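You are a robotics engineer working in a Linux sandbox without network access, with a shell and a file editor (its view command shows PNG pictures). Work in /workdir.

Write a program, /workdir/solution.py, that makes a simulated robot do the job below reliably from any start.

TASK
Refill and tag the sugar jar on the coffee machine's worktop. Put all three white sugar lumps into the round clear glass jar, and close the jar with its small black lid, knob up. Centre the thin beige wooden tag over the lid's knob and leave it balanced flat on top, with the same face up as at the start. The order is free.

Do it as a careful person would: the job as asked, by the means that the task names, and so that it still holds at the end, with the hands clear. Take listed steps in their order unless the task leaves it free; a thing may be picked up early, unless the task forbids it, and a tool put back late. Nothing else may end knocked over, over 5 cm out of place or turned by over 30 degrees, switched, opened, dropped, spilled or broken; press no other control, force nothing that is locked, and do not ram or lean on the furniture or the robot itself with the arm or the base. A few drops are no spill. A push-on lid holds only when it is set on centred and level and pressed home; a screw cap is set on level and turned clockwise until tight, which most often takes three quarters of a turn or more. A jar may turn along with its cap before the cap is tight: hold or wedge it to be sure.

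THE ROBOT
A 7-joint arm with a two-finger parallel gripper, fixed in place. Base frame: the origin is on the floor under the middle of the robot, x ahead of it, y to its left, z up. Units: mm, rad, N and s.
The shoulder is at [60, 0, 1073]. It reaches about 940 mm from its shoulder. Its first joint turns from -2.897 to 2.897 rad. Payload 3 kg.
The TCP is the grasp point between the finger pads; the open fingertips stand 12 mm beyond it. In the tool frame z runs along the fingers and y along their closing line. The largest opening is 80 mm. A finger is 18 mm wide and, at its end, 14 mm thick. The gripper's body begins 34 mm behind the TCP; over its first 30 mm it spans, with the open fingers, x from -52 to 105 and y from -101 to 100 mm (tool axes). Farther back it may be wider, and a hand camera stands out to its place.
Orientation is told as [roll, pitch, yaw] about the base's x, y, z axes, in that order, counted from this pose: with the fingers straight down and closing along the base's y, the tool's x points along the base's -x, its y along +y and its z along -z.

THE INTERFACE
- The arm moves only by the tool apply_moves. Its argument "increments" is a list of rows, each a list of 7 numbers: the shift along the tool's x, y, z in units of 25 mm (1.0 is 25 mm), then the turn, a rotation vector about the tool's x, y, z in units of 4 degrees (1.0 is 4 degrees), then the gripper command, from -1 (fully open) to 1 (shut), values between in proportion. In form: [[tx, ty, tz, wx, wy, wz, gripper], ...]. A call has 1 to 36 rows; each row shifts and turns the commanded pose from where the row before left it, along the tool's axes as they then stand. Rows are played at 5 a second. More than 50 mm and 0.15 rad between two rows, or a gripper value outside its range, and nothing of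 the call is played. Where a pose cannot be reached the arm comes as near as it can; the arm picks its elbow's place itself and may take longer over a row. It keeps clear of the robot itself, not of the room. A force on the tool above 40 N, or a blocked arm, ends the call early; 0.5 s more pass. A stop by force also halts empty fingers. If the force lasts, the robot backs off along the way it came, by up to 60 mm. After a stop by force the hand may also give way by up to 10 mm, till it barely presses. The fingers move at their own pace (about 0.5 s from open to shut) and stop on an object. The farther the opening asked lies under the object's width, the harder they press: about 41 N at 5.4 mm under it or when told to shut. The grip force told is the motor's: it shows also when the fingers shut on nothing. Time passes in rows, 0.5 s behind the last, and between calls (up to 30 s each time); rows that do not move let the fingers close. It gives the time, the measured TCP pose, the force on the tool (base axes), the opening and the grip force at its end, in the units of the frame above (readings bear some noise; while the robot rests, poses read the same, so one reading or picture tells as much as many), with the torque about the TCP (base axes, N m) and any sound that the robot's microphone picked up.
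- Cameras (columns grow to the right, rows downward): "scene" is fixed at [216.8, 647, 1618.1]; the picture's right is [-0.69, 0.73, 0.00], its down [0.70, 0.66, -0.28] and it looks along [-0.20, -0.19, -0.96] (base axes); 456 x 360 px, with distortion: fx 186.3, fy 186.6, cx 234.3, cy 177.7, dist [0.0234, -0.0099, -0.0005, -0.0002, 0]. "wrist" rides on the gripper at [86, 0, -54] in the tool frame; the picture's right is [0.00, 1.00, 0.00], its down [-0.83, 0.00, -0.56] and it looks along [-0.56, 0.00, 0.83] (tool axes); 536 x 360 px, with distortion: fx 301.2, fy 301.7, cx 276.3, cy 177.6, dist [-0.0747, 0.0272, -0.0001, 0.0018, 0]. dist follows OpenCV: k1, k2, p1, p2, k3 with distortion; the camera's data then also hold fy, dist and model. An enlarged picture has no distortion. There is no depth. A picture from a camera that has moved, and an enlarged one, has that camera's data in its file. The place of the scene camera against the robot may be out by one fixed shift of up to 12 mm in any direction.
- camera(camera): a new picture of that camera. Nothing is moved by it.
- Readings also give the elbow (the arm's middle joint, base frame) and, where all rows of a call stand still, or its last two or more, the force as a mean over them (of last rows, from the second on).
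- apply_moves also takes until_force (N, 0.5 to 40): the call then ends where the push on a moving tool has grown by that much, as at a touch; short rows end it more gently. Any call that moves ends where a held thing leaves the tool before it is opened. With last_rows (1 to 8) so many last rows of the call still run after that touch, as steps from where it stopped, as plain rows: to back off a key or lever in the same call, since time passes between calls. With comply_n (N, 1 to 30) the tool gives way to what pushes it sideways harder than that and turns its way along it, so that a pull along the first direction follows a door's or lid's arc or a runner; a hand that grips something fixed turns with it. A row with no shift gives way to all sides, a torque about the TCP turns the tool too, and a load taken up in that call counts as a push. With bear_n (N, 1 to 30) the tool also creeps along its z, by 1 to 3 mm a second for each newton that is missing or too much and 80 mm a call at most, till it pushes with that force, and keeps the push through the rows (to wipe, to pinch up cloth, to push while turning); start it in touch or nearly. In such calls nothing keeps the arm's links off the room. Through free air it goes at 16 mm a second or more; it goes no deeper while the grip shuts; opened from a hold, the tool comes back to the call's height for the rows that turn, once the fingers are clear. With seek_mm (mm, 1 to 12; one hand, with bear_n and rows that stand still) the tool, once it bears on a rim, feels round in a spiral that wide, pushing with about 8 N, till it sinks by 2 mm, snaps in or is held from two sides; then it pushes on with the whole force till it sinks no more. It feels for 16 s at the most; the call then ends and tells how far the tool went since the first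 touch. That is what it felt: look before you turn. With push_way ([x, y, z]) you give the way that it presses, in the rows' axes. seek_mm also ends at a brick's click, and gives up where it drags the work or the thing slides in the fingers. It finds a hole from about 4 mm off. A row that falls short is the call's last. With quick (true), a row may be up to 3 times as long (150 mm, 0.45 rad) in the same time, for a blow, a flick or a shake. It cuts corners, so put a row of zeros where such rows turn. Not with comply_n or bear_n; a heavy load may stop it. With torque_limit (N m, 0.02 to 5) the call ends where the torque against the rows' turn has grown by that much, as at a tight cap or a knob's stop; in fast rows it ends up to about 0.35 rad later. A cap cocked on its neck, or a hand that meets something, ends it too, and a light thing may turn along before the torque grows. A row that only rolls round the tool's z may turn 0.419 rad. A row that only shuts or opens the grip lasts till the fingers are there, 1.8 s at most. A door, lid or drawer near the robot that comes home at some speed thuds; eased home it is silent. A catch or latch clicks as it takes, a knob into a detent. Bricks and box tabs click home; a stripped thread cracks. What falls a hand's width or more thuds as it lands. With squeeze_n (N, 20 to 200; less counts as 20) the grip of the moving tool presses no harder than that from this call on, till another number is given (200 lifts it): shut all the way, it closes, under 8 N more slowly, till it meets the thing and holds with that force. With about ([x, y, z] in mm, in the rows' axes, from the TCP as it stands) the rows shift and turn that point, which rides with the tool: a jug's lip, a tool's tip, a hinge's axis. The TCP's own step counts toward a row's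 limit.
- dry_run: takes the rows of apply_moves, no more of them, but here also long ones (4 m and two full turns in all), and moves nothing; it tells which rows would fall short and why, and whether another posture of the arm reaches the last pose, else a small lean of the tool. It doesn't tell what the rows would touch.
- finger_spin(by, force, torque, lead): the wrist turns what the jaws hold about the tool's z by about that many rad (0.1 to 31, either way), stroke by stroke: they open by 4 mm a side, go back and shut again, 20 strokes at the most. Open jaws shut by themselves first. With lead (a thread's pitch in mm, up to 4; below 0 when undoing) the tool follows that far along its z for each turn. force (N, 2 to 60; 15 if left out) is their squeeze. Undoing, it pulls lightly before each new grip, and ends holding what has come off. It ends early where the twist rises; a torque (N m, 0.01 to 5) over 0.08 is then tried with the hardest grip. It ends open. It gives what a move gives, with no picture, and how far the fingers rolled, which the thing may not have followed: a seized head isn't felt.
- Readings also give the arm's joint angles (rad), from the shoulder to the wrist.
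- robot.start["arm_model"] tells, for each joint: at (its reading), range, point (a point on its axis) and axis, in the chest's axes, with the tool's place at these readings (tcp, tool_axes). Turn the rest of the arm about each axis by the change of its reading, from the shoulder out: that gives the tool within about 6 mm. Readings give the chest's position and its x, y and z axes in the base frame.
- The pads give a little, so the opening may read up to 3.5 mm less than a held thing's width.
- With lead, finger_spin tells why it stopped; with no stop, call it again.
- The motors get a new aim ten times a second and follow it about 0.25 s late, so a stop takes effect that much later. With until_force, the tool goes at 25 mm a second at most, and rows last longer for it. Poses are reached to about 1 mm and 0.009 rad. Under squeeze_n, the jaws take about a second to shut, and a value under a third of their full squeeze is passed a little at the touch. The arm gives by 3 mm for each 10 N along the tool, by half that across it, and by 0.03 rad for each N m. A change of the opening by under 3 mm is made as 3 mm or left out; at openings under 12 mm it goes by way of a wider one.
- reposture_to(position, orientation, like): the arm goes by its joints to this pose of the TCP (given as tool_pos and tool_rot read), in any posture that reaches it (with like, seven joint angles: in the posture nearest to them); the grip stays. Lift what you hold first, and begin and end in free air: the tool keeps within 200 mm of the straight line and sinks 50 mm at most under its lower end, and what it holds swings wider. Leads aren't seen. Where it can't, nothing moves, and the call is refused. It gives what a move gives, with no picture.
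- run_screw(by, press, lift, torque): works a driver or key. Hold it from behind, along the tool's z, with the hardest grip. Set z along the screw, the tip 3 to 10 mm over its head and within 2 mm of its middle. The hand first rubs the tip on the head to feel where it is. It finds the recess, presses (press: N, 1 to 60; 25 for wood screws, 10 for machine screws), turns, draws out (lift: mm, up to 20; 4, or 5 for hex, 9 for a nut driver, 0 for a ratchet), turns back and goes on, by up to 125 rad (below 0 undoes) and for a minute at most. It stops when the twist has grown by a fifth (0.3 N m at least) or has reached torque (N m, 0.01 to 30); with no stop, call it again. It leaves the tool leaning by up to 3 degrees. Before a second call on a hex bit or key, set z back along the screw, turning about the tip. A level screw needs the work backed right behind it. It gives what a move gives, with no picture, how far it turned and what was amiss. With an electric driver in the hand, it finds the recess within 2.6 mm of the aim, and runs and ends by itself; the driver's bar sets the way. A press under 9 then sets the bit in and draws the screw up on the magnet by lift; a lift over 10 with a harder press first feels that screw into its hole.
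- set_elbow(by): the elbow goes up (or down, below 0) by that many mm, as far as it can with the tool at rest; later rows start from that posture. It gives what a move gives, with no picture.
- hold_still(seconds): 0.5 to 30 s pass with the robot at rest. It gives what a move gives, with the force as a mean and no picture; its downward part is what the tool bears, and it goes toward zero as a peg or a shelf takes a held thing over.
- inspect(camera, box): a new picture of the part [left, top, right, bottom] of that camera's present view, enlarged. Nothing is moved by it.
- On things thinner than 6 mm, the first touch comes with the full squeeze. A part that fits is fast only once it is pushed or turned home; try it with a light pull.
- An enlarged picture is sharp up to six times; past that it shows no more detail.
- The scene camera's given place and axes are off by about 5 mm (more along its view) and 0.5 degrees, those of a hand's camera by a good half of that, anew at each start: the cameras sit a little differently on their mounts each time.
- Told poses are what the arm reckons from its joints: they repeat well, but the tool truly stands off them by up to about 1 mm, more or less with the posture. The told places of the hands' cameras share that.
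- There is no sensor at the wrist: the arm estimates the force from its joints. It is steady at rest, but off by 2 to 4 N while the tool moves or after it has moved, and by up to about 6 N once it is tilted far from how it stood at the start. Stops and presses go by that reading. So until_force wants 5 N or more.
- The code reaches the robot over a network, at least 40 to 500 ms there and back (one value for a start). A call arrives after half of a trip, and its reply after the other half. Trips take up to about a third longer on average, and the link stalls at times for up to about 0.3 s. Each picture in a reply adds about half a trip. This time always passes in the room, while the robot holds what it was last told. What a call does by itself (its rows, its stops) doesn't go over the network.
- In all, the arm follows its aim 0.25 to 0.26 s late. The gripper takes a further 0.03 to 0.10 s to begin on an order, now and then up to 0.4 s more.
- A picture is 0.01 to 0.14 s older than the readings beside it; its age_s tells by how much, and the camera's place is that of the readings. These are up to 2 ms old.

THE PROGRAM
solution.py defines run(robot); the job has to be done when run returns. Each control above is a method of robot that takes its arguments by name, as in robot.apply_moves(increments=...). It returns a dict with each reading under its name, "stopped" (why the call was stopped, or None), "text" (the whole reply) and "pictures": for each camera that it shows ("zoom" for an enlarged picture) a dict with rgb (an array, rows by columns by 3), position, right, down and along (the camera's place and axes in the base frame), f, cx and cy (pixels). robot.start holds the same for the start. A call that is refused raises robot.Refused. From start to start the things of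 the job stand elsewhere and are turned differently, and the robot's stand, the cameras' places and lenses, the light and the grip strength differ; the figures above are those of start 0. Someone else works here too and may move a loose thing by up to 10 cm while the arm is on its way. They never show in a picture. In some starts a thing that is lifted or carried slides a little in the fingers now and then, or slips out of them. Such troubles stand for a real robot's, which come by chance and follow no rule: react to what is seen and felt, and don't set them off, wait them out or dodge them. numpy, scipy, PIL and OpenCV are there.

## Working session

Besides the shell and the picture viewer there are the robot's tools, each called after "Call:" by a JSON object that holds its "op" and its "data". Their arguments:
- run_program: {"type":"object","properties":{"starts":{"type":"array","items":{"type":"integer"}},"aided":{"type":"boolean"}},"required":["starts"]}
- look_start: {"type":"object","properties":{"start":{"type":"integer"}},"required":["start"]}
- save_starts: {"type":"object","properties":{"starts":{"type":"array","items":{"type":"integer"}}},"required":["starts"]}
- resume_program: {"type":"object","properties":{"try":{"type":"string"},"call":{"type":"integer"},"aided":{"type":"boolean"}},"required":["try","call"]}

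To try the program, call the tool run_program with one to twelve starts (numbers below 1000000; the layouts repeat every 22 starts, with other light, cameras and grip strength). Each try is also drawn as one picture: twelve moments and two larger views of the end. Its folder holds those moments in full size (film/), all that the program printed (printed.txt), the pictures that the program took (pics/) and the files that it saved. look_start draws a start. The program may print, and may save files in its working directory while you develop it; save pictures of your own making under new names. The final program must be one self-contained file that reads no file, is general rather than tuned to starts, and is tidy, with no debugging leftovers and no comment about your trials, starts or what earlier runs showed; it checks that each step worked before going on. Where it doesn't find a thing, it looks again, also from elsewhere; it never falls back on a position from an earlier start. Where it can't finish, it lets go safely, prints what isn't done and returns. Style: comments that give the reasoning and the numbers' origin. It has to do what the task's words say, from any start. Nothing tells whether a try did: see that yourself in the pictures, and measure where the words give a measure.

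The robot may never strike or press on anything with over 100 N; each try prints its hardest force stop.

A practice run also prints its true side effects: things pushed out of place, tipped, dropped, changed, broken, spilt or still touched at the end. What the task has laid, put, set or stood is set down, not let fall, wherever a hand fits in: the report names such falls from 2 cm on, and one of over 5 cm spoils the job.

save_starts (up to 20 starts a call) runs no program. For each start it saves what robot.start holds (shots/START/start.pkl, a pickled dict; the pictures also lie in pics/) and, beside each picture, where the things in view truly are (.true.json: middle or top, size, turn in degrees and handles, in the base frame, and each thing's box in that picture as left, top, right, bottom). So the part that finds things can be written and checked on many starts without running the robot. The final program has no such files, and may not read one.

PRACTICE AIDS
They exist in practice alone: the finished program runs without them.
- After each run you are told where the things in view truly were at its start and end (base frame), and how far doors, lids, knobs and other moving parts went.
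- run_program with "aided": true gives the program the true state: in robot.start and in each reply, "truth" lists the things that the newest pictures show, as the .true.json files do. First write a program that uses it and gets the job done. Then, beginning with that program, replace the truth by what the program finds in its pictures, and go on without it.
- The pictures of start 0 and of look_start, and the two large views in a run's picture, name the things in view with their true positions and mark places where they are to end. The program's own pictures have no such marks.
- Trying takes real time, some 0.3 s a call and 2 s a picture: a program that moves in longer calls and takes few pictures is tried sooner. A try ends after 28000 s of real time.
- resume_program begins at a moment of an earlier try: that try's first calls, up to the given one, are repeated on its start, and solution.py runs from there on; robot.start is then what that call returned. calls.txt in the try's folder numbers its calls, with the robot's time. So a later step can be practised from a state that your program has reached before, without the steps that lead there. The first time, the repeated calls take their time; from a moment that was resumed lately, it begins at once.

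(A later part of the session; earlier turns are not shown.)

```bash
cd /workdir && cat src/e_see.py
```

```text
# -------------------------------------------------------------------------------------- seeing

class View:
    """A picture of the hand camera. mount holds the TCP's place in the camera's own axes, and
    the turn by which those are off from the told ones; without it the told camera counts."""

    def __init__(self, picture, pose, opening, mount=None):
        self.picture, self.pose, self.opening = picture, pose, opening
        self.rgb = picture["rgb"].astype(np.float32)
        self.grey = self.rgb.mean(2)
        self.focus = np.array([picture["f"], picture.get("fy", picture["f"])])
        self.centre = np.array([picture["cx"], picture["cy"]])
        self.dist = np.array(picture.get("dist", np.zeros(5)), float)
        self.remount(mount)
        # Where the picture shows more than the fingers; 5 px are left for the mount's error.
        self.free = np.zeros(self.grey.shape, np.uint8)
        self.free[3:-3, 3:-3] = 1
        for finger in np.split(fingers(opening), 2):
            for part in (finger[finger[:, 2] > -10], finger[finger[:, 2] < -5]):
                self.cover(part @ axes_of(pose).T + pose[:3])

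    def remount(self, mount):
        told = np.column_stack([self.picture[axis] for axis in ("right", "down", "along")])
        left, _, right = np.linalg.svd(told)
        self.place, self.axes = np.array(self.picture["position"]), left @ right
        if mount is not None:
            self.axes = self.axes @ turn(mount[3:])
            self.place = self.pose[:3] - self.axes @ mount[:3]

    def cover(self, points):
        hull = cv2.convexHull(self.project(points).round().astype(np.int32))
        cv2.fillConvexPoly(self.free, hull, 0)
        cv2.polylines(self.free, [hull], True, 0, 9)

    def past(self, *things):
        """The same view, less what the things hide."""
        view = copy.copy(self)
        view.free = self.free.copy()
        for thing in things:
            points = thing.placed(thing.corners())
            if ((points - self.place) @ self.axes[:, 2]).min() > 5:
                view.cover(points)
        return view

    def project(self, points):
        local = (points - self.place) @ self.axes
        x, y = np.moveaxis(local[..., :2] / np.maximum(local[..., 2:], 1e-2), -1, 0)
        k1, k2, p1, p2, k3 = self.dist
        r2 = np.minimum(x * x + y * y, 3)
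        gain = 1 + r2 * (k1 + r2 * (k2 + r2 * k3))
        bent = [x * gain + 2 * p1 * x * y + p2 * (r2 + 2 * x * x),
                y * gain + 2 * p2 * x * y + p1 * (r2 + 2 * y * y)]
        return (np.stack(bent, -1) * self.focus + self.centre).clip(-1e4, 1e4)

    def rays(self, pixels):
        """Directions in the camera's own axes."""
        flat = cv2.undistortPoints(((pixels - self.centre) / self.focus)[:, None], np.eye(3),
                                   self.dist)[:, 0]
        return np.column_stack([flat, np.ones(len(flat))])

    def sample(self, image, pixels):
        return cv2.remap(image, np.float32(pixels), None, cv2.INTER_LINEAR)

    def flatten(self, grid):
        """The picture on a grid of places, and where the grid is in view."""
        pixels = self.project(grid)
        return self.sample(self.rgb, pixels), self.sample(self.free, pixels) > 0

    def sees(self, points, room, things):
        """Which of the points lie in the picture, with nothing known before them."""
        seen = self.sample(self.free, self.project(points)[None])[0] > 0
        way = self.place - points
        length = np.linalg.norm(way, axis=1)[:, None, None]
        line = points[:, None] + way[:, None] * np.linspace(0, 1, 30)[1:, None] ** 2
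        line += way[:, None] / length * 3
        gaps = [room.distance(line, [Room.TRAY] + Room.BREWER) + 3]
        gaps += [thing.distance(line) for thing in things]
        return seen & (np.min(gaps, axis=(0, 2)) > 0)


def level_grid(frame, u, v, h, mm=1.0):
    """Places on a level plane, for these ranges in a room's axes."""
    across, along = np.meshgrid(np.arange(*u, mm), np.arange(*v, mm))
    return np.stack([across, along, np.full_like(across, h)], -1) @ frame.axes.T + frame.origin


def pattern_axes(half, mm, yaw):
    """The coordinates of a square pattern's pixels, turned by yaw."""
    x, y = np.meshgrid(*[np.arange(-(half // mm), half // mm + 1) * mm] * 2)
    return x * np.cos(yaw) + y * np.sin(yaw), y * np.cos(yaw) - x * np.sin(yaw)


def ripple(view, grid, fine, coarse):
    """The flattened picture's detail between two sizes (in pixels), whatever the light."""
    rgb, seen = view.flatten(grid)
    bright = np.log(rgb.mean(2) + 20)
    detail = cv2.GaussianBlur(bright, (0, 0), fine) - cv2.GaussianBlur(bright, (0, 0), coarse)
    seen = cv2.erode(np.uint8(seen), np.ones((7, 7), np.uint8)) > 0
    return detail * seen, seen


def peak(scores):
    """The highest score, and its (row, column) to a fraction of a pixel."""
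    place = np.array(np.unravel_index(scores.argmax(), scores.shape))
    exact = place.astype(float)
    for axis, step in enumerate(np.eye(2, dtype=int)):
        if 0 < place[axis] < scores.shape[axis] - 1:
            before, top, after = (scores[tuple(place + k * step)] for k in (-1, 0, 1))
            exact[axis] += (before - after) / min(2 * (before - 2 * top + after), -1e-9)
    return scores.max(), exact


def find_grille(views, frame, half, yaws, mm):
    """The room, from the drip grille's ten bright bars, and how well they match (0 to 1).
    The search covers a square about the frame's origin, and these turns from its axes."""
    # The bars are 100 mm long and 11 mm apart; their middle lies 64.5 mm from the tray's front.
    grid = level_grid(frame, (-half, half), (64.5 - half, 64.5 + half), 20.5, mm)
    image = sum(ripple(view, grid, 0.7, 5 / mm)[0].clip(-0.25, 0.25) for view in views)
    # A faint chequer keeps the parts out of view from matching.
    image += np.float32(np.indices(image.shape).sum(0) % 2 - 0.5) * 0.03
    best = (0, None, 0)
    for yaw in yaws:
        u, v = pattern_axes(70, mm, yaw)
        bars = -np.cos(v * 2 * np.pi / 11) * (np.abs(u) < 50) * (np.abs(v) < 55)
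        score, place = peak(cv2.matchTemplate(image, np.float32(bars - bars.mean()),
                                              cv2.TM_CCORR_NORMED))
        if score > best[0]:
            best = (score, place + 70 // mm, yaw)
    score, (row, column), yaw = best
    middle = frame.at(column * mm - half, row * mm + 64.5 - half, 0)
    room = Room(middle, frame.yaw + yaw)
    if room.axes[:, 1] @ middle < 0:    # the wall is on the side away from the robot
        room = Room(middle, room.yaw + np.pi)
    return Room(room.at(0, -64.5, 0), wrap(room.yaw)), score


def solve(misfit, values, spread, scale):
    """Least squares from these values on. Each value is taken to lie within about its spread of
    zero, and misfits well over scale count for little."""
    for _ in range(4):
        miss = misfit(values)
        slope = np.column_stack([misfit(values + step) - miss
                                 for step in np.diag(spread) / 100]) * 100
        weighted = slope.T / (1 + (miss / scale) ** 2)
        values = values - spread * np.linalg.solve(weighted @ slope + np.eye(len(values)),
                                                   weighted @ miss + values / spread)
    return values


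def speckle_pairs(views, room, reach):
    """For each two views, the rays on which both see the same patches of the worktop."""
    grid = level_grid(room, (-285, 340), (-185, 150), 0)
    flat = [ripple(view, grid, 1.2, 8) for view in views]
    half, edge = 20, 20 + reach
    pairs = []
    for i, j in itertools.combinations(range(len(views)), 2):
        matches = []
        for row, column in itertools.product(*(range(edge, n - edge, 25) for n in grid.shape[:2])):
            small = np.s_[row - half:row + half + 1, column - half:column + half + 1]
            large = np.s_[row - edge:row + edge + 1, column - edge:column + edge + 1]
            # Strong contrast comes from things that stand above the worktop.
            if (flat[i][1][small].all() and flat[j][1][large].all()
                    and np.abs(flat[i][0][small]).max() < 0.7):
                score, place = peak(cv2.matchTemplate(flat[j][0][large], flat[i][0][small],
                                                      cv2.TM_CCOEFF_NORMED))
                if score > 0.8 and np.abs(place - reach).max() < reach - 0.5:
                    here = grid[row, column]
                    matches.append((here, here + room.axes[:, :2] @ (place[::-1] - reach)))
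        if matches:
            pairs.append([(view, view.rays(view.project(places))) for view, places
                          in zip((views[i], views[j]), np.swapaxes(matches, 0, 1))])
    return pairs


def find_tcp(view, room):
    """The TCP's place in the camera's own axes, from the fingers in the picture, as a list."""
    pads = Thing("pads", view.pose[:3], axes_of(view.pose))
    points, ways = outline(pads, view)
    _, normals = in_picture(pads, points, ways, view)
    # The camera may sit farther off its told place than a fit draws, so all shifts are tried.
    shifts = np.array(list(itertools.product(np.arange(-18, 19, 1.5), repeat=3)))
    pixels = view.project(pads.placed(points) + shifts[:, None])
    pale, dark = (view.sample(view.grey, pixels + normals * px) + 20 for px in (5, -5))
    best = shifts[np.log(pale / dark).clip(max=0.5).mean(1).argmax()]
    pads = fit(pads.changed(best), [view], room, [], np.array([5, 5, 5, 0.003, 0.0002, 0.0002]),
               pads.axes)
    return [(pads.foot - view.place) @ view.axes] if pads.score > 0.9 else []


def calibrate(views, room):
    """The camera's mount and the worktop's height. The fingers in the pictures tell where the
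    camera sits; its turn and the height are those at which the views agree on the speckle."""
    seen = [place for view in views for place in find_tcp(view, room)]
    if not seen:
        raise Trouble("the fingers aren't to be seen")
    tcp = np.median(seen, axis=0)

    def remount(values):
        for view in views:
            view.remount(np.r_[tcp, values[:3]])

    def on_top(view, rays, top):
        rays = rays @ view.axes.T
        return (view.place + rays * (top - view.place[2]) / rays[:, 2:])[:, :2].ravel()

    def misfit(values):
        remount(values)
        top = room.top + values[3]
        # A view's patches share the error of its told pose, so each counts as if 6 mm unsure.
        return np.concatenate([on_top(*a, top) - on_top(*b, top) for a, b in pairs]) / 6

    values = np.zeros(4)
    for reach in (12, 4):
        remount(values)
        pairs = speckle_pairs(views, Room(room.at(0, 0, values[3]), room.yaw), reach)
        if sum(len(pair[0][1]) for pair in pairs) < 60:
            raise Trouble("the views of the worktop don't agree")
        values = solve(misfit, values, np.array([0.004, 0.004, 0.004, 20]), reach / 20)
    remount(values)
    return np.r_[tcp, values[:3]], room.top + values[3]


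def outline(thing, view):
    """Points on the thing's outline in this view and the outline's way there, in its own axes."""
    if thing.kind == "jar":
        points = circle(RIM_R, RIM_H, 72)
        return points, np.cross(UP, points) / RIM_R
    if thing.kind == "pads":
        # Where each dark pad meets its pale finger: along the finger, and across the pad's heel.
        ends = np.array([[[7.7, 9.7, 9], [8.8, 9.7, -4.5]], [[7.5, 8.1, -6.1], [-7.5, 8.1, -6.1]]])
        ends = ends + [0, view.opening / 2, 0]
        ends = np.vstack([ends, ends * [1, -1, 1]])
        return (np.vstack([np.linspace(a, b, 14) for a, b in ends]),
                np.repeat(ends[:, 1] - ends[:, 0], 14, axis=0) / 15)
    corners = thing.corners()
    pixels = view.project(thing.placed(corners))
    order = cv2.convexHull(np.float32(pixels), returnPoints=False)[:, 0]
    points, ways = [], []
    for a, b in zip(order, np.roll(order, -1)):
        count = int(np.clip(np.linalg.norm(pixels[b] - pixels[a]) / 3, 1, 20))
        way = corners[b] - corners[a]
        points += [corners[a] + way * share for share in np.linspace(0.05, 0.95, count + 2)[1:-1]]
        ways += [way / max(np.linalg.norm(way), 1e-9)] * count
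    return np.array(points), np.array(ways)


def in_picture(thing, points, ways, view):
    """The pixels of such points, and the outline's outward normals there."""
    pixels = view.project(thing.placed(points))
    normals = (view.project(thing.placed(points + ways * 0.1)) - pixels)[:, ::-1] * [1, -1]
    normals /= np.linalg.norm(normals, axis=1)[:, None] + 1e-9
    return pixels, normals * np.sign(((pixels - pixels.mean(0)) * normals).sum(1))[:, None]


def beige(rgb):
    """High for the tag alone: yellower than glass and glare, and greener than the cork coaster."""
    return np.minimum(rgb @ np.float32([1, 0.4, -1.2]), rgb @ np.float32([-2.2, 3.3, 1.2])).clip(0)


def find_edges(thing, view, reach, room, others):
    """Looks across the thing's outline, up to reach mm either way, for its edge.
    Returns, for each point in view: the point, the edge's pixel, the normal and the contrast."""
    points, ways = outline(thing, view)
    places = thing.placed(points)
    seen = view.sees(places, room, others) | (thing.kind == "pads")
    if seen.sum() < 5:
        return None
    pixels, normals = in_picture(thing, points, ways, view)
    points, pixels, normals = points[seen], pixels[seen], normals[seen]
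    scale = view.focus[0] / np.linalg.norm(places.mean(0) - view.place)     # pixels to the mm
    if thing.kind == "jar":
        # The bead shows as a bright line 3.5 mm wide.
        width = max(1.4 * scale, 1.0)
        x = np.arange(-int(width * 12), int(width * 12) + 1) / 4 / width
        kernel = (1 - x * x) * np.exp(-x * x / 2)
    else:
        x = np.arange(-12, 13) / 4
        kernel = x * np.exp(-x * x / 2) * (1 if thing.kind in ("lid", "pads") else -1)
    kernel = (kernel - kernel.mean()) / np.abs(kernel).sum() * 2
    count = int(max(reach * scale, 1.5) * 4)
    offsets = np.arange(-count - len(x) // 2, count + len(x) // 2 + 1) / 4
    lines = pixels[:, None] + normals[:, None] * offsets[:, None]
    profile = view.sample(view.grey, lines)
    if thing.kind == "tag":
        # The root makes light of a side in the shade.
        profile = 14 * np.sqrt(beige(view.sample(view.rgb, lines)) + 5) - 30
    windows = np.lib.stride_tricks.sliding_window_view(profile, len(x), axis=1)
    response = windows @ kernel
    best = response.argmax(1)
    rows = np.arange(len(best))
    contrast = response[rows, best] / (windows.mean(2)[rows, best] + 20)
    contrast[(best == 0) | (best == 2 * count)] = 0
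    return points, pixels + normals * (best - count)[:, None] / 4, normals, contrast


# How far a thing that stands flat may be off its guess: shifts along, and turns about, three axes.
STANDING = np.array([6, 6, 0.02, 0.0002, 0.0002, 0.3])
LEANING = np.array([6, 6, 4, 0.1, 0.1, 0.3])    # the same for a tag on or against the coaster


def fit(thing, views, room, others, spread=STANDING, axes=np.eye(3)):
    """The thing moved until its outline lies on the edges in the pictures, with its score."""
    # The contrast that counts as an edge.
    least = {"jar": 0.1, "lid": 0.15, "tag": 0.15}.get(thing.kind, 0.25)
    if thing.size is None:      # a turn of a round thing doesn't show
        spread = np.r_[spread[:5], 0.0002]

    def changed(change):
        return thing.changed(axes @ change[:3], axes @ change[3:])

    def misses(change):
        now = changed(change)
        return [((view.project(now.placed(points)) - pixels) * normals).sum(1)
                for view, points, pixels, normals, _ in marks]

    def misfit(change):
        return np.concatenate([miss * (mark[4] > least)
                               for miss, mark in zip(misses(change), marks)])

    change = np.zeros(6)
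    for span in (6, 3, 1.5, 0.8):
        marks = [(view, find_edges(changed(change), view, span, room, others)) for view in views]
        marks = [(view, *found) for view, found in marks if found]
        if not marks:
            return None
        change = solve(misfit, change, spread, 0.3 + span / 2)
    found = changed(change)
    # A box needs most of its outline in view; of a round thing, an arc tells enough.
    needed = 0.3 if thing.size is None else 0.6
    shares = []
    for miss, (view, points, *_, contrast) in zip(misses(change), marks):
        near = 1.0 + 0.4 * view.focus[0] / np.linalg.norm(found.foot - view.place)
        hits = np.sum((np.abs(miss) < near) & (contrast > least))
        shares.append(hits / max(len(points), needed * len(outline(found, view)[0])))
    # Glare may spoil a view, so the better half of the views tells the score.
    found.score = np.mean(sorted(shares)[len(shares) // 2:])
    return found


def lid_scores(view, grid, mm):
    """The lid is as dark as the worktop, so single edges mislead. It is told by a smooth face
    within a round edge: for each place, the edge's steepness over the face's, as a logarithm."""
    rgb, seen = view.flatten(grid)
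    seen = cv2.erode(np.float32(seen), np.ones((5, 5), np.uint8))
    image = cv2.GaussianBlur(np.log(rgb + 20), (0, 0), 1.2 / mm)
    along_u, along_v = (cv2.Sobel(image, -1, *way) / 8 / mm for way in ((1, 0), (0, 1)))
    u, v = pattern_axes(40, mm, 0)
    radius = np.hypot(u, v)
    edge = np.clip(1 - np.abs(radius - LID_R) / mm, 0, 1)
    face = np.abs(radius - 25) < 8

    def total(values, pattern):
        return cv2.filter2D(np.float32(values * seen), -1, np.float32(pattern / pattern.sum()),
                            borderType=cv2.BORDER_CONSTANT)

    def steepness(slope):
        # The limits keep the grain, and a short piece of a bright edge, from counting for much.
        return np.log(np.sqrt((slope ** 2).mean(2)).clip(max=0.05) + 0.002)

    outer = np.mean([total(steepness(along_u * np.cos(way) + along_v * np.sin(way)),
                           edge * (np.abs(wrap(np.arctan2(v, u) - way, np.pi)) < np.pi / 16))
                     for way in np.arange(8) * np.pi / 8], axis=0)
    inner = total(steepness(np.hypot(along_u, along_v) * 0.7), face)
    edge_seen, face_seen = total(1, edge).clip(0.01), total(1, face).clip(0.01)
    dark = total(rgb.mean(2), face) < 90 * face_seen
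    return (outer / edge_seen - inner / face_seen) * (dark & (edge_seen > 0.6) & (face_seen > 0.6))


def best_lid(views, feet, mm, axes, allowed):
    """The lid with these axes at the best of the allowed places on a grid, as a list."""
    scores = np.max([lid_scores(view, feet + axes[:, 2] * DISC_H[1], mm) for view in views], axis=0)
    score, place = peak(scores * allowed)
    lid = Thing("lid", feet[0, 0] + place @ ([feet[1, 0], feet[0, 1]] - feet[0, 0]), axes)
    lid.score = score
    # The lid scores from 1.0 to 1.7, other things up to 0.8.
    return [lid] if score > 0.92 else []


def find_lid(views, room, level):
    """The lid, standing anywhere at about this height, as a list."""
    feet = level_grid(room, (-330, 385), (-230, 300), level, 1.5)
    return best_lid(views, feet, 1.5, np.eye(3),
                    (room.inset(feet) > 0) & (room.distance(feet) > 15))


def resting_lid(place, room, flats):
    """How the lid rests at this place, on the worktop and on any of the flat things there:
    its plug lies on the plane that clears them all and is the lowest at its middle."""
    middle = np.r_[place[:2], room.top]
    under = np.vstack([circle(radius, 1) for radius in np.linspace(1, PLUG_R, 20)])
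    heights = np.zeros(len(under))
    for flat in flats:
        heights = np.maximum(heights, flat.corners()[:, 2].max()
                             * (flat.distance(middle + under) < 0))
    x, y, height = linprog(UP, -under, -heights, bounds=(None, None)).x
    return Thing("lid", middle + UP * height, turn([y, -x, 0]))


def measure_lid(lid, views, room, flats):
    """The lid within 10 mm of its place, as a list. Having slipped, it may lean on a flat thing;
    since at its edge a few mm decide how, the planes of the places round it are tried too."""
    square = level_grid(Room(np.zeros(3), room.yaw), (-52, 52), (-52, 52), 0, 0.75)
    found = []
    for shift in np.vstack([np.zeros(3), circle(3, 0, 4)]):
        guess = resting_lid(lid.foot + shift, room, flats)
        feet = guess.placed(square)
        found += best_lid(views, feet, 0.75, guess.axes,
                          np.linalg.norm((feet - lid.foot)[..., :2], axis=2) < 10)
    return sorted(found, key=lambda lid: -lid.score)[:1]


def held_lid_marks(lid, view):
    """The points of the held lid's outline that can be relied on, their ways, and the picture."""
    def toward_camera(points):
        return (lid.placed(points) - lid.foot) @ axes_of(view.pose)[:, 0]

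    disc, ways = outline(lid, view)
    disc = np.vstack([disc + ways * mm for mm in (-2, 0, 2)])
    knob, face = circle(KNOB_R, LID_H - 0.5), circle(26, 12)
    ways = np.vstack([ways, ways, ways, np.cross(UP, knob) / KNOB_R])
    # The fingers leave the disc's near half in view, and between them the far side of the knob.
    used = np.r_[toward_camera(disc) > -12, toward_camera(knob) < -6]
    # With bright parts cut off, the jar's rim draws no more than a speckle does.
    face = view.project(lid.placed(face[toward_camera(face) > 5]))
    shade = np.median(view.sample(view.grey, face[None]))
    image = np.minimum(view.grey, 1.5 * shade + 10) / (shade + 20)
    return np.vstack([disc, knob])[used], ways[used], image


def held_tag_marks(tag, view):
    """The same for the tag. The wall may be as bright as it is, but is less yellow."""
    yellow = view.rgb @ np.float32([2, 0.8, -2.8]) / (view.grey + view.grey.mean())
    return *outline(tag, view), yellow


def match_held(thing, view):
    """The thing in the fingers, from its whole outline tried at all small slides and swings."""
    axes = axes_of(view.pose)
    points, ways, image = (held_lid_marks if thing.kind == "lid" else held_tag_marks)(thing, view)
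    pixels, normals = in_picture(thing, points, ways, view)
    used = view.sample(view.free, pixels[None])[0] > 0
    normals = normals[used]
    x, y, z = ((thing.placed(points[used]) - view.pose[:3]) @ axes).T
    best = np.zeros(3)      # the slide along the tool's x and z, and the swing
    for blur, step, counts in ((1.5, 1, (12, 8, 9)), (1, 0.3, (7, 7, 7))):
        smooth = cv2.GaussianBlur(image, (0, 0), blur)
        slopes = np.dstack([cv2.Sobel(smooth, -1, 1, 0), cv2.Sobel(smooth, -1, 0, 1)]) * blur / 3.2
        changes = np.array(list(itertools.product(*(range(-n, n + 1) for n in counts))))
        changes = best + changes * [0.8, 0.8, 0.025] * step
        along, down, swing = changes.T[..., None]
        moved = np.stack([np.cos(swing) * x + np.sin(swing) * z + along, y + 0 * swing,
                          np.cos(swing) * z - np.sin(swing) * x + down], -1)
        across = view.sample(slopes, view.project(moved @ axes.T + view.pose[:3])) * normals
        scores = np.sqrt(np.abs(across.sum(-1))).mean(1)
        best = changes[scores.argmax()]
    swing = axes[:, 1] * best[2]
    arm = thing.foot - view.pose[:3]
    found = thing.changed(turn(swing) @ arm - arm + axes @ [best[0], 0, best[1]], swing)
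    found.score = scores.max()
    return found


# For each kind: the height above its foot at which it is looked for, and the turns to try.
SEARCH = {"lump": (8, [0]), "tag": (4, np.arange(0, np.pi, 0.175)), "jar": (RIM_H, [0]),
          "coaster": (COASTER_H, [0])}


def contrast_pattern(kind, yaw, mm):
    """Weights for the kind's bright parts, less those for the dark ones next to them."""
    u, v = pattern_axes({"lump": 24, "coaster": 68}.get(kind, 54), mm, yaw)
    radius = np.hypot(u, v)
    if kind == "lump":
        bright, dark = radius < 7, np.abs(radius - 20) < 3
    elif kind == "tag":
        outside = np.maximum(np.abs(u) - TAG[0] / 2, np.abs(v) - TAG[1] / 2)
        bright, dark = np.abs(outside + 5) < 3, np.abs(outside - 5) < 3
    elif kind == "jar":
        bright, dark = np.abs(radius - RIM_R) < 2, np.abs(np.abs(radius - RIM_R) - 5) < 1.5
    else:
        bright, dark = np.abs(radius - COASTER_R + 5) < 3, np.abs(radius - COASTER_R - 6) < 3
    return np.float32(bright / bright.sum() - dark / dark.sum())


def propose(kind, view, room, level, count):
    """Where in this view the kind, standing at this height, looks likeliest to be."""
    mm = 1.5
    height, yaws = SEARCH[kind]
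    grid = level_grid(room, (-350, 400), (-250, 300), level + height, mm)
    rgb, seen = view.flatten(grid)
    bright = np.log((beige(rgb) if kind == "tag" else rgb[..., 2 if kind == "lump" else 0]) + 20)
    bright[~seen] = np.log(60)      # about the worktop's own brightness
    scores = np.array([cv2.filter2D(bright, -1, contrast_pattern(kind, yaw, mm)) for yaw in yaws])
    best = scores.max(0) * (room.inset(grid) > 8)
    found = []
    for _ in range(count):
        row, column = np.unravel_index(best.argmax(), best.shape)
        if best[row, column] < (0.15 if kind == "jar" else 0.4):
            break
        yaw = room.yaw + yaws[scores[:, row, column].argmax()]
        found.append(Thing(kind, grid[row, column] - UP * height, turn(UP * yaw)))
        cv2.circle(best, (int(column), int(row)), int(14 / mm), 0, -1)
    return found


def in_glare(lump, view):
    """Whether the worktop round the lump is too bright to tell it by; it is mostly under 70."""
    ring = view.sample(view.grey, view.project(lump.placed(circle(20, 6)))[None])
    return np.percentile(ring, 75) > 120


def fit_lump(lump, views, room, others):
    """The best fit among the lump's turns, standing flat or on its side."""
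    fits = []
    for size, yaws in ((LUMP, (0, 0.52, 1.05)), (LUMP[[0, 2, 1]], (0, 0.79, 1.57, 2.36))):
        for yaw in yaws:
            guess = Thing("lump", lump.foot, turn(UP * (lump.yaw + yaw)), size)
            fits.append(fit(guess, views, room, others))
        best = max(fits, key=lambda found: found.score if found else 0)
        if best is None or not 0.45 < best.score < 0.9:
            break
    return best


SURE = {"lump": 0.7, "tag": 0.6, "jar": 0.55, "lid": 0.55, "coaster": 0.6}


def find(kind, views, room, others, level=0.0, spread=STANDING):
    """All things of this kind that stand at this height in the views, the surest first."""
    found, tried = [], []
    for view in views:
        for guess in propose(kind, view, room, level, 8 if kind == "lump" else 3):
            if (any(guess.apart(thing) < 4 for thing in tried)
                    or any(guess.apart(thing) < 12 for thing in found)):
                continue
            tried.append(guess)
            thing = (fit_lump(guess, views, room, others) if kind == "lump"
                     else fit(guess, views, room, others, spread))
            if thing and thing.score > SURE[kind] and all(thing.apart(old) > 10 for old in found):
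                found.append(thing)
    return sorted(found, key=lambda thing: -thing.score)


def find_tag(views, room, others, coasters):
    """The tag, as a list: flat on the worktop, on or against the coaster, or on the knob."""
    def near_coaster(tags, mm):
        return tags and any(coaster.apart(tags[0]) < mm for coaster in coasters)

    tags = find("tag", views, room, others)
    if not tags or near_coaster(tags, COASTER_R + TAG[0] / 2):
        tags = find("tag", views, room, others, COASTER_H / 2, LEANING) or tags
    if near_coaster(tags, COASTER_R - 2):   # with its middle inside the rim, it lies flat
        tags = find("tag", views, room, others, COASTER_H) or tags
    return (tags or find("tag", views, room, [], KNOB_H))[:1]
```

```bash
cd /workdir && sed -n 1,470p src/f_job.py
```

```text
# ------------------------------------------------------------------------------------- the job

# Places to look over the worktop from: u, v, h, yaw from facing the wall, pitch. The first three
# show all of it; the others look behind things, and vary the posture for the calibration.
LOOKOUTS = [(0, -230, 365, 0, 0), (170, -170, 300, 0.7, 0), (-170, -190, 300, -0.7, 0),
            (-170, -60, 230, 0, 0.3), (-30, -180, 200, 0, -0.35), (190, -60, 230, 0, 0.3)]
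ZERO = np.zeros(6)
# For each kind: the opening to come with, the squeeze, and the widths that tell of a good hold.
GRIPS = {"lump": (30, 20, (9, 22)), "lid": (36, 35, (13, 20)), "tag": (62, 20, (43, 51))}
# For each kind: the height at which it is let go in or on the jar, and the hover above that.
# The fingers widen behind their pads and would meet the rim with the TCP 19 mm below it, so they
# go 12 mm deep with a lump. From higher hovers the wrist would reach the wall cupboard.
SEATS = {"lump": (JAR_H - 12, 65), "lid": (SEAT_H, 40), "tag": (KNOB_H, 27)}
LEANS = (0, -0.15, 0.15, -0.3, 0.3)     # pitches that gain reach, or room beside the brewer
# Shifts that take the hand out from under the brewer's overhang, in the room's axes.
ASIDES = np.array([(0, -70, 0), (70, 0, 0), (-70, 0, 0), (0, -130, 0)])
IN_PLACE = 46       # a jar that has had to give way ends within this of its place
WARY = 260          # a low hand (105 to its side) stays this far from a jar that may move by 100
PERCH = COASTER_R - 8   # a tag whose middle is this far out on the coaster still lies firmly

# A way to work somewhere: how awkward it is, the opening, and its poses from a hover on.
Way = collections.namedtuple("Way", "cost opening poses")


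def way_down(cost, opening, pose, room):
    """The way along the fingers, with a halt 30 mm short of the pose."""
    hover = backed(pose, max(room.top + HOVER - pose[2], 30))
    return Way(cost, opening, [hover, backed(pose, 30), pose])


def entries(poses, room):
    """A way's poses as they are; then, in case the brewer overhangs them, with the hand coming
    down before or beside the halt and sliding in from there, 10 mm lower."""
    yield poses
    if len(poses) == 3:
        hover, halt, last = poses
        for aside in ASIDES @ room.axes.T:
            low = backed(halt, -10)
            yield [shifted(hover, aside), shifted(low, aside), low, last]


def raised(tag, room):
    """Whether the tag lies flat on something that lets the fingers reach past it."""
    return tag.foot[2] > room.top + COASTER_H - 2 and tag.tilt < 0.06


def grasps(thing, room, leans=None):
    """The ways to take the thing squarely, with these leans; without them, in any manner."""
    opening = GRIPS[thing.kind][0]
    period = {"lump": np.pi / 2, "tag": np.pi, "lid": np.pi / 6}[thing.kind]
    turns, skews = np.arange(0, 2 * np.pi - 0.1, period), [0]
    manners = [(0, opening, 0, 0, 0)]   # cost, opening, roll, and the shifts ahead and aside
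    # The heights, above its underside, of the part to take and of the fingertips.
    aim, tips = (LID_H - 10, 20) if thing.kind == "lid" else (thing.size[2] / 2, 3)
    if thing.kind == "tag":     # down to the worktop, also from the coaster
        tips = max(room.top - thing.foot[2], -COASTER_H)
    if leans is None:
        leans = np.linspace(-0.7, 0.7, 15)      # beyond that the hand's body meets the worktop
        if thing.kind == "lump":
            # Up to 0.4 rad askew, the shutting pads turn a thing square to themselves.
            skews = [0, -0.2, 0.2, -0.4, 0.4]
            # With more roll the higher pad would pass over the lump. In a corner the hand may
            # also come wide open and off centre: one finger then rakes the lump in.
            manners += [(0.4, opening, roll, 0, 0) for roll in (-0.1, 0.1)]
            manners += [(1, 80, 0, 0, aside) for aside in (-28, 28)]
        elif thing.kind == "tag":
            skews = [0, -0.2, 0.2, -0.4, 0.4]
            manners = [(abs(ahead) / 50, 72, 0, ahead, 0) for ahead in (0, -28, 28)]
    elif thing.kind == "tag" and raised(thing, room):
        # Past the coaster's edge. Shifted ahead, the hand keeps the whole tag in its picture.
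        manners = [(ahead / 20, 56, 0, ahead, 0) for ahead in (0, 11, 14, 17, 22)]
    ways = []
    for side, skew, pitch, manner in itertools.product(turns, skews, leans, manners):
        cost, opening, roll, ahead, aside = manner
        yaw = (room.facing if thing.kind == "lid" else thing.yaw) + side
        pose = np.r_[thing.foot + turn(UP * yaw) @ [ahead, 0, 0], yaw + skew, pitch, roll]
        axes = axes_of(pose)
        # The part to take comes to lie 4 mm from the pads' ends, or as near that as can be.
        pose = shifted(pose, thing.axes[:, 2] * aim - axes[:, 2] * (TIP - 4) + axes[:, 1] * aside)
        pose[2] = thing.foot[2] + tips - (fingers(opening) @ axes[2]).min()
        cost += abs(pitch) + 1.5 * abs(skew) + 0.1 * abs(wrap(yaw - room.facing))
        ways.append(way_down(cost, opening, pose, room))
    return ways


def pushes(jar, shift, parts):
    """The ways to slide the jar, with or without its lid. The open fingers cradle its wall, so it
    follows even a little askew; their friction keeps it from tipping."""
    ways, opening = [], 75
    touching = np.sqrt(JAR_R ** 2 - (opening / 2) ** 2) + 9     # from the TCP to the jar's middle
    for askew, side, lean, height in itertools.product((0, -0.3, 0.3), (0, np.pi), LEANS, (68, 78)):
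        bearing = np.arctan2(shift[1], shift[0]) + askew
        ahead = turn(UP * bearing)[:, 0]
        touch = np.r_[jar.foot - ahead * touching + UP * height, bearing + side, lean, 0]
        if min(part.distance(HAND @ axes_of(touch).T + touch[:3]).min() for part in parts) > 4:
            start = shifted(touch, -ahead * 11)
            ways.append(Way(abs(askew) + abs(lean) + height / 50, opening,
                            [shifted(start, UP * (HOVER - height)), start, touch,
                             shifted(touch, shift)]))
    return ways


def pose_over(place, yaw, held):
    """The pose at which a held thing (given for the ZERO pose) stands level on the place."""
    x, y, z = FINGERS_DOWN @ held.axes[:, 2]
    pose = np.array([0, 0, 0, yaw, np.arctan2(x, np.hypot(y, z)), np.arctan(y / z)])
    return shifted(pose, place - held.carried(ZERO, pose).foot)


class Job:
    TRIES = 12

    def __init__(self, robot):
        self.robot = robot
        self.arm = Arm(robot)
        self.chain = Chain(robot.start)
        self.mount = None
        self.room = None
        self.things = []        # what stands about, as last seen
        self.held = None        # what is in the fingers, as it would lie with the hand at ZERO
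        self.goal = ZERO        # where the latest way ends ...
        self.spoilt = []        # ... and where those ended that led to a setback
        self.alarms = []        # where the jar was unexpectedly seen
        self.home = None        # where the jar stood at first ...
        self.astray = 0.0       # ... and how far from there the hand has left it
        self.filled = self.perchings = 0
        self.closed = self.tagged = False

    # ---- what is known

    def all(self, kind):
        return [thing for thing in self.things if thing.kind == kind]

    def the(self, kind):
        if not self.all(kind):
            raise Trouble(f"the {kind} isn't to be seen")
        return self.all(kind)[0]

    def others(self, *things):
        return [other for other in self.things if other not in things]

    def on_jar(self, thing):
        return thing.foot[2] > self.room.top + JAR_H / 2

    def jar_things(self):
        """The jar, and the lid if that is on it."""
        return [self.the("jar")] + [lid for lid in self.all("lid") if self.on_jar(lid)]

    def from_home(self, jar):
        return np.linalg.norm(jar.foot - self.home)

    # ---- looking

    def look(self, box=None):
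        self.arm.rest()
        reply = (self.robot.camera(camera="wrist") if box is None
                 else self.robot.inspect(camera="wrist", box=box))
        picture, = reply["pictures"].values()
        return View(picture, self.arm.pose, self.arm.opening, self.mount)

    def first_views(self):
        """The start's picture; then, for as long as asked, pictures all round."""
        arm = self.arm
        yield View(self.robot.start["pictures"]["wrist"], arm.pose, arm.opening, self.mount)
        # Nothing is known of the room yet. So the hand draws back toward the shoulder, stays
        # high, and turns about the wrist, 200 mm above it.
        shoulder = self.chain.points[0]
        x, y, _ = arm.pose[:3] - shoulder
        bearing, reach = np.arctan2(y, x), np.hypot(x, y)
        wrist = arm.pose[:3] + UP * 200 - np.array([x, y, 0]) * np.clip(1 - 400 / reach, 0, 0.15)
        for pitch, turns in ((-0.3, (0, 0.8, 1.6, -0.8, -1.6)), (0.1, (-1.2, -0.4, 0.4, 1.2))):
            for yaw in bearing + np.array(turns):
                pose = backed(np.r_[wrist, yaw, pitch, 0], -200)
                pose[3] += 2 * np.pi * np.round((arm.pose[3] - yaw) / (2 * np.pi))
                if (self.chain.follow(arm.joints, steps(arm.pose, pose, 30, 0.2))
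                        and arm.can_sweep([pose])):
                    arm.sweep([pose])
                    yield self.look()
                    yield self.look([134, 70, 402, 250])    # far off, the bars blur unless enlarged

    def find_room(self):
        for view in self.first_views():
            frame = Room(np.r_[view.pose[:2], USUAL_TOP], 0)
            self.room, score = find_grille([view], frame, 760, np.arange(0, np.pi, 0.06), 2)
            # Other things match by up to 0.35.
            if score > 0.45:
                break
        else:
            raise Trouble("the coffee machine isn't to be seen")
        if not any(self.measure_room() for _ in range(3)):
            raise Trouble("the views don't agree on the coffee machine's place")

    def measure_room(self):
        """Calibrates the camera and measures the room closely. Returns whether that is sure."""
        views = self.look_over()
        # Till the camera is calibrated, its views may lie half a bar apart: the clearest counts.
        matches = [find_grille([view], self.room, 110, np.arange(-0.07, 0.07, 0.01), 1)
                   for view in views]
        self.room, _ = max(matches, key=lambda match: match[1])
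        self.take_stock(views)
        views += self.look_round(LOOKOUTS[3:])
        self.mount, self.room.origin[2] = calibrate(views, self.room)
        self.room, score = find_grille(views, self.room, 100, np.arange(-0.03, 0.03, 0.003), 0.5)
        self.take_stock(views)
        return score > 0.62     # the right place matches by 0.7 or more, one two bars off by 0.56

    def look_round(self, lookouts):
        """The views from those of the lookouts that the arm can reach."""
        views = []
        for u, v, h, yaw, pitch in lookouts:
            pose = np.r_[self.room.at(u, v, h), self.room.facing + yaw, pitch, 0]
            route = self.planner(self.things).route(self.arm.joints, self.arm.pose, pose)
            if route and self.arm.can_sweep(route[0]):
                self.arm.sweep(route[0])
                views.append(self.look())
        return views

    def look_over(self):
        views = self.look_round(LOOKOUTS[:3])
        if not views:
            raise Trouble("there is no way to look over the worktop")
        return views

    def find_jar(self, views):
        """The open jar; or, if it was last seen closed, the jar and its lid; or nothing."""
        if any(map(self.on_jar, self.all("lid"))):
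            return self.find_closed_jar(views)
        return find("jar", views, self.room, [])[:1]

    def find_closed_jar(self, views):
        for lid in find_lid(views, self.room, SEAT_H):
            lid = fit(lid, views, self.room, [])    # the glass has to show round it
            if lid and lid.score > SURE["lid"]:
                return [Thing("jar", lid.foot - UP * SEAT_H), lid]
        return []

    def take_stock(self, views):
        room = self.room
        jars = find("jar", views, room, [])[:1]
        self.closed = self.closed and not jars      # a lid that sits right hides the rim
        coasters = find("coaster", views, room, jars)[:1] or self.all("coaster")
        lids, covered, beside_jar = [], [], [view.past(*jars) for view in views]
        for lid in [] if self.closed else find_lid(beside_jar, room, COASTER_H / 2):
            # A coaster that doesn't show, or a tag that no longer does, is under the lid.
            coasters = coasters or [Thing("coaster", np.r_[lid.foot[:2], room.top])]
            lids = measure_lid(lid, beside_jar, room, coasters + self.all("tag"))
            covered = [tag for tag in self.all("tag") if tag.distance(lid.foot) < LID_R]
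        things = (jars + lids if jars and lids else self.find_closed_jar(views) or jars + lids)
        tags = find_tag(views, room, things, coasters) or covered
        if not things and any(map(self.on_jar, self.all("lid"))):
            # The tag may hide the lid. The jar is measured anew before anything is put on it.
            things = self.jar_things()
        things += coasters + tags
        lumps = [lump for lump in find("lump", views, room, things)
                 if all(thing.distance(lump.foot + UP * 6) > 3 for thing in things)]
        # From afar a lump's turn is up to 0.15 rad off, so a close measurement is kept.
        known = [lump for lump in self.all("lump") if lump.close]
        self.things = things + [next((old for old in known if old.apart(lump) < 3), lump)
                                for lump in lumps]
        if self.home is None and self.mount is not None and self.all("jar"):
            self.home = self.the("jar").foot

    def survey(self):
        """Looks everything over anew; if the count is wrong, from more places."""
        views = self.look_over()
        self.take_stock(views)
        if (not all(self.all(kind) for kind in ("jar", "lid", "tag"))
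                or len(self.all("lump")) != max(3 - self.filled, 0)):
            behind = [(u, v + 70, HOVER, yaw, 0) for yaw in (-1.4, 1.4)
                      for u, v, _ in (self.room.local(jar.foot) for jar in self.all("jar"))]
            self.take_stock(views + self.look_round(LOOKOUTS[3:] + behind))

    def confirm(self, thing, view):
        """Measures the thing again where it was last seen."""
        beside = [other for other in self.things if other.apart(thing) > 20]
        if thing.kind == "lid" and not self.on_jar(thing):
            flats = self.all("coaster") + self.all("tag")
            found, = measure_lid(thing, [view.past(self.the("jar"))], self.room, flats) or [None]
        else:
            found = fit(thing, [view], self.room, beside)
        if found is None or found.score < 0.8 * SURE[thing.kind]:
            seen = view.sees(thing.placed(outline(thing, view)[0]), self.room, beside)
            if seen.mean() < 0.7 or thing.kind == "lump" and in_glare(thing, view):
                return thing
            thing.close = False
            raise Trouble(f"the {thing.kind} is no longer where it was")
        found.close = True
        self.things = self.others(thing) + [found]
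        return found

    def mind_jar(self, view):
        """The jar is the one loose thing that is tall enough to be in the hand's way. Seen aslant,
        other rings in the glass may pass for its rim, so the same alarm is raised only once."""
        old, found = self.jar_things(), self.find_jar([self.past_load(view)])
        if (found and 8 < found[0].apart(old[0]) < 130
                and all(found[0].apart(alarm) > 8 for alarm in self.alarms)):
            self.alarms.append(found[0])
            self.things = self.others(*old) + found
            raise Trouble("the jar is no longer where it was")

    def past_load(self, view):
        return view.past(self.held.carried(ZERO, view.pose)) if self.held else view

    def hides_jar(self, view):
        """Whether the load leaves less than a quarter of the rim or lid in view."""
        top = self.jar_things()[-1]
        return self.past_load(view).sees(top.placed(outline(top, view)[0]), self.room,
                                         []).mean() < 0.25

    def peek(self):
        """A view of the jar past the load: from a little ahead, aside or above."""
        pose = self.arm.pose
        choices = [[shifted(pose, turn(UP * pose[3]) @ shift)]
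                   for shift in ((30, 0, 5), (0, 40, 5), (0, -40, 5), (0, 0, 45))]
        self.arm.go(*self.first_clear(choices, []))
        return self.look()

    def measure_jar(self, view):
        """Measures the jar by its rim, or by its lid. Returns whether it stood where expected."""
        old = self.jar_things()
        found = fit(old[-1], [self.past_load(view)], self.room, [])
        if found is None or found.score < 0.8 * SURE[found.kind]:
            return False
        self.things = self.others(*old) + [found]
        if found.kind == "lid":
            self.things.append(Thing("jar", found.foot - UP * SEAT_H))
        return True

    def check_jar(self, view):
        if not self.measure_jar(view):
            raise Trouble("the jar is no longer where it was")

    def seek_jar(self):
        """Looks for the jar from higher up, with the load kept over the worktop."""
        old = self.jar_things()
        u, v, _ = self.room.local(old[0].foot)
        for lookout in ((u, min(v + 30, -40), 260, 0, 0.1), (u, -150, 260, 0, 0),
                        (u / 2, -120, 300, -u / 400, 0)):
            for view in self.look_round([lookout]):
                found = self.find_jar([self.past_load(view)])
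                if found:
                    self.things = self.others(*old) + found
                    return
        raise Trouble("the jar isn't to be seen")

    def measure_held(self, view):
        """Where the load lies in the fingers now: it may have slid, or swung about the pads."""
        guess = self.held.carried(ZERO, view.pose)
        found = match_held(guess, view)
        if guess.kind == "lid":
            # The match is good to 2 mm and 4 degrees: within that, the grasp tells it better.
            if (np.linalg.norm(found.foot - guess.foot) < 2.5
                    and found.axes[:, 2] @ guess.axes[:, 2] > np.cos(0.1)):
                return
        elif found.score < 0.42:    # a tag that is there scores over 0.5
            raise Trouble("the tag isn't to be seen in the fingers")
        self.held = found.carried(view.pose, ZERO)

    # ---- planning

    def planner(self, things, opening=None):
        load = np.zeros((0, 3)) if self.held else None      # a lump lies within the fingers
        if self.held and self.held.kind != "lump":
            x, y, _ = self.held.corners().max(0)
            load = self.held.placed(box_skin((-x, x), (-y, y), (0, 4), 12)) @ FINGERS_DOWN
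        return Planner(self.chain, self.room, things, opening or self.arm.opening, load)

    def reaches(self, planner, pose):
        return any(planner.arm_gap(arrival, pose) > planner.TIGHT - 1
                   for _, arrival in planner.arrivals(self.arm.joints, self.arm.pose, pose))

    def fits(self, way, aims):
        """Whether hand and arm find room at the way's end."""
        planner, last = self.planner(self.others(*aims), way.opening), way.poses[-1]
        return planner.hand_gap(last) >= planner.TIGHT and self.reaches(planner, last)

    def doubt(self, way):
        """How often a like way has led to a setback: glare or a tight spot would do so again."""
        return sum(np.linalg.norm(change[:3]) < 30 and abs(wrap(change[3])) < 0.5
                   for change in (way.poses[-1] - pose for pose in self.spoilt))

    def plan(self, ways, things, aims, height=HOVER):
        """Finds the best way that the arm can reach and follow, touching none of the things but
        the aims. Returns the route to its hover, at least this high, and the way; or None."""
        joints, here = self.arm.joints, self.arm.pose
        beside = [thing for thing in things if thing not in aims]
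        planners = {opening: self.planner(beside, opening) for opening in {w.opening for w in ways}}
        queue = sorted((way.cost + self.doubt(way), number, False)
                       for number, way in enumerate(ways))
        while queue:
            cost, number, weighed = heapq.heappop(queue)
            way = ways[number]
            close, last = planners[way.opening], way.poses[-1]
            if not weighed:
                # Each mm of gap that is missing to 16 mm counts like 2 degrees of lean.
                gap = close.hand_gap(last)
                if gap >= close.TIGHT:
                    heapq.heappush(queue, (cost + 0.035 * max(16 - gap, 0), number, True))
            elif self.reaches(close, last):
                for poses in entries(way.poses, self.room):
                    line = np.vstack([poses[0], path(poses, 15, 1)])
                    if all(close.hand_gap(pose) >= close.TIGHT for pose in line[::-1]):
                        far = self.planner(things, way.opening)
                        route = far.route(joints, here, poses[0], height)
                        if route and close.clear(route[1], line) is not None:
                            return route[0], way._replace(poses=poses)
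        return None

    def approach(self, plan):
        """Goes to the plan's hover, and returns its way."""
        if plan is None:
            raise Trouble("the hand finds no room")
        route, way = plan
        self.goal = way.poses[-1]
        if not self.held:
            self.arm.grip(way.opening)
        self.arm.sweep(route, 15 if self.held else 30)      # slowly, so that no load is flung
        return way

    def is_clear(self, corners, aims):
        """Whether the arm can follow these poses from here. Having been corrected after a closer
        look, they may use up half of the least gap."""
        arm, planner = self.arm, self.planner(self.others(*aims))
        poses = path([arm.pose, *map(arm.near, corners)], 15, 0.1)
        return planner.clear(arm.joints, poses, planner.TIGHT / 2) is not None

    def first_clear(self, choices, aims):
        for corners in choices:
            if self.is_clear(corners, aims):
                return corners
        raise Trouble("the hand's way is no longer clear")

    def plan_seat(self, load, things):
        """The plan for putting this load (given for the ZERO pose) into or onto the jar."""
        room, (height, hover), opening = self.room, SEATS[load.kind], GRIPS[load.kind][0]
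        jar, = [thing for thing in things if thing.kind == "jar"]
        place = jar.foot + UP * height
        ways = []
        for yaw in room.facing + np.arange(-8, 8) * np.pi / 8:
            # Edges show best with the dark worktop, not the floor, behind jar and load.
            behind = room.inset(place + turn(UP * yaw)[:, 0] * 150)
            cost = 0.1 * abs(yaw - room.facing) - min(behind, 60) / 600
            # With a lump it is the hand that has to be centred, and it may lean as it likes.
            poses = ([np.r_[place, yaw, lean, 0] for lean in LEANS] if load.kind == "lump"
                     else [pose_over(place, yaw, load)])
            ways += [Way(cost + abs(pose[4]), opening, [shifted(pose, UP * hover), pose])
                     for pose in poses]
        return self.plan(ways, things, [jar, *filter(self.on_jar, things)])

    def settable(self, thing, way, things):
        """Whether the thing, taken this way, can be set on the jar. The arm will stand
        differently by then, so it has to do a little lower and higher too."""
        return all(self.plan_seat(thing.carried(shifted(way.poses[-1], UP * mm), ZERO), things)
                   for mm in (-2, 4))

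    def plan_grasp(self, thing, things):
        if thing.kind == "lump":
            return self.plan(grasps(thing, self.room), things, [thing])
        for lean in LEANS:
            plan = self.plan(grasps(thing, self.room, [lean]), things, [thing])
            if plan and self.settable(thing, plan[1], things):
                return plan
        return None

    def plan_put_down(self):
        """The plan for setting the load down in the open, so that it is easy to take again."""
        room, ways = self.room, []
        for u, v in itertools.product(range(-200, 300, 50), (-120, -70)):
            place = room.at(u, v, 0)
            gap = min([thing.distance(place) for thing in self.things if thing.kind != "jar"]
```

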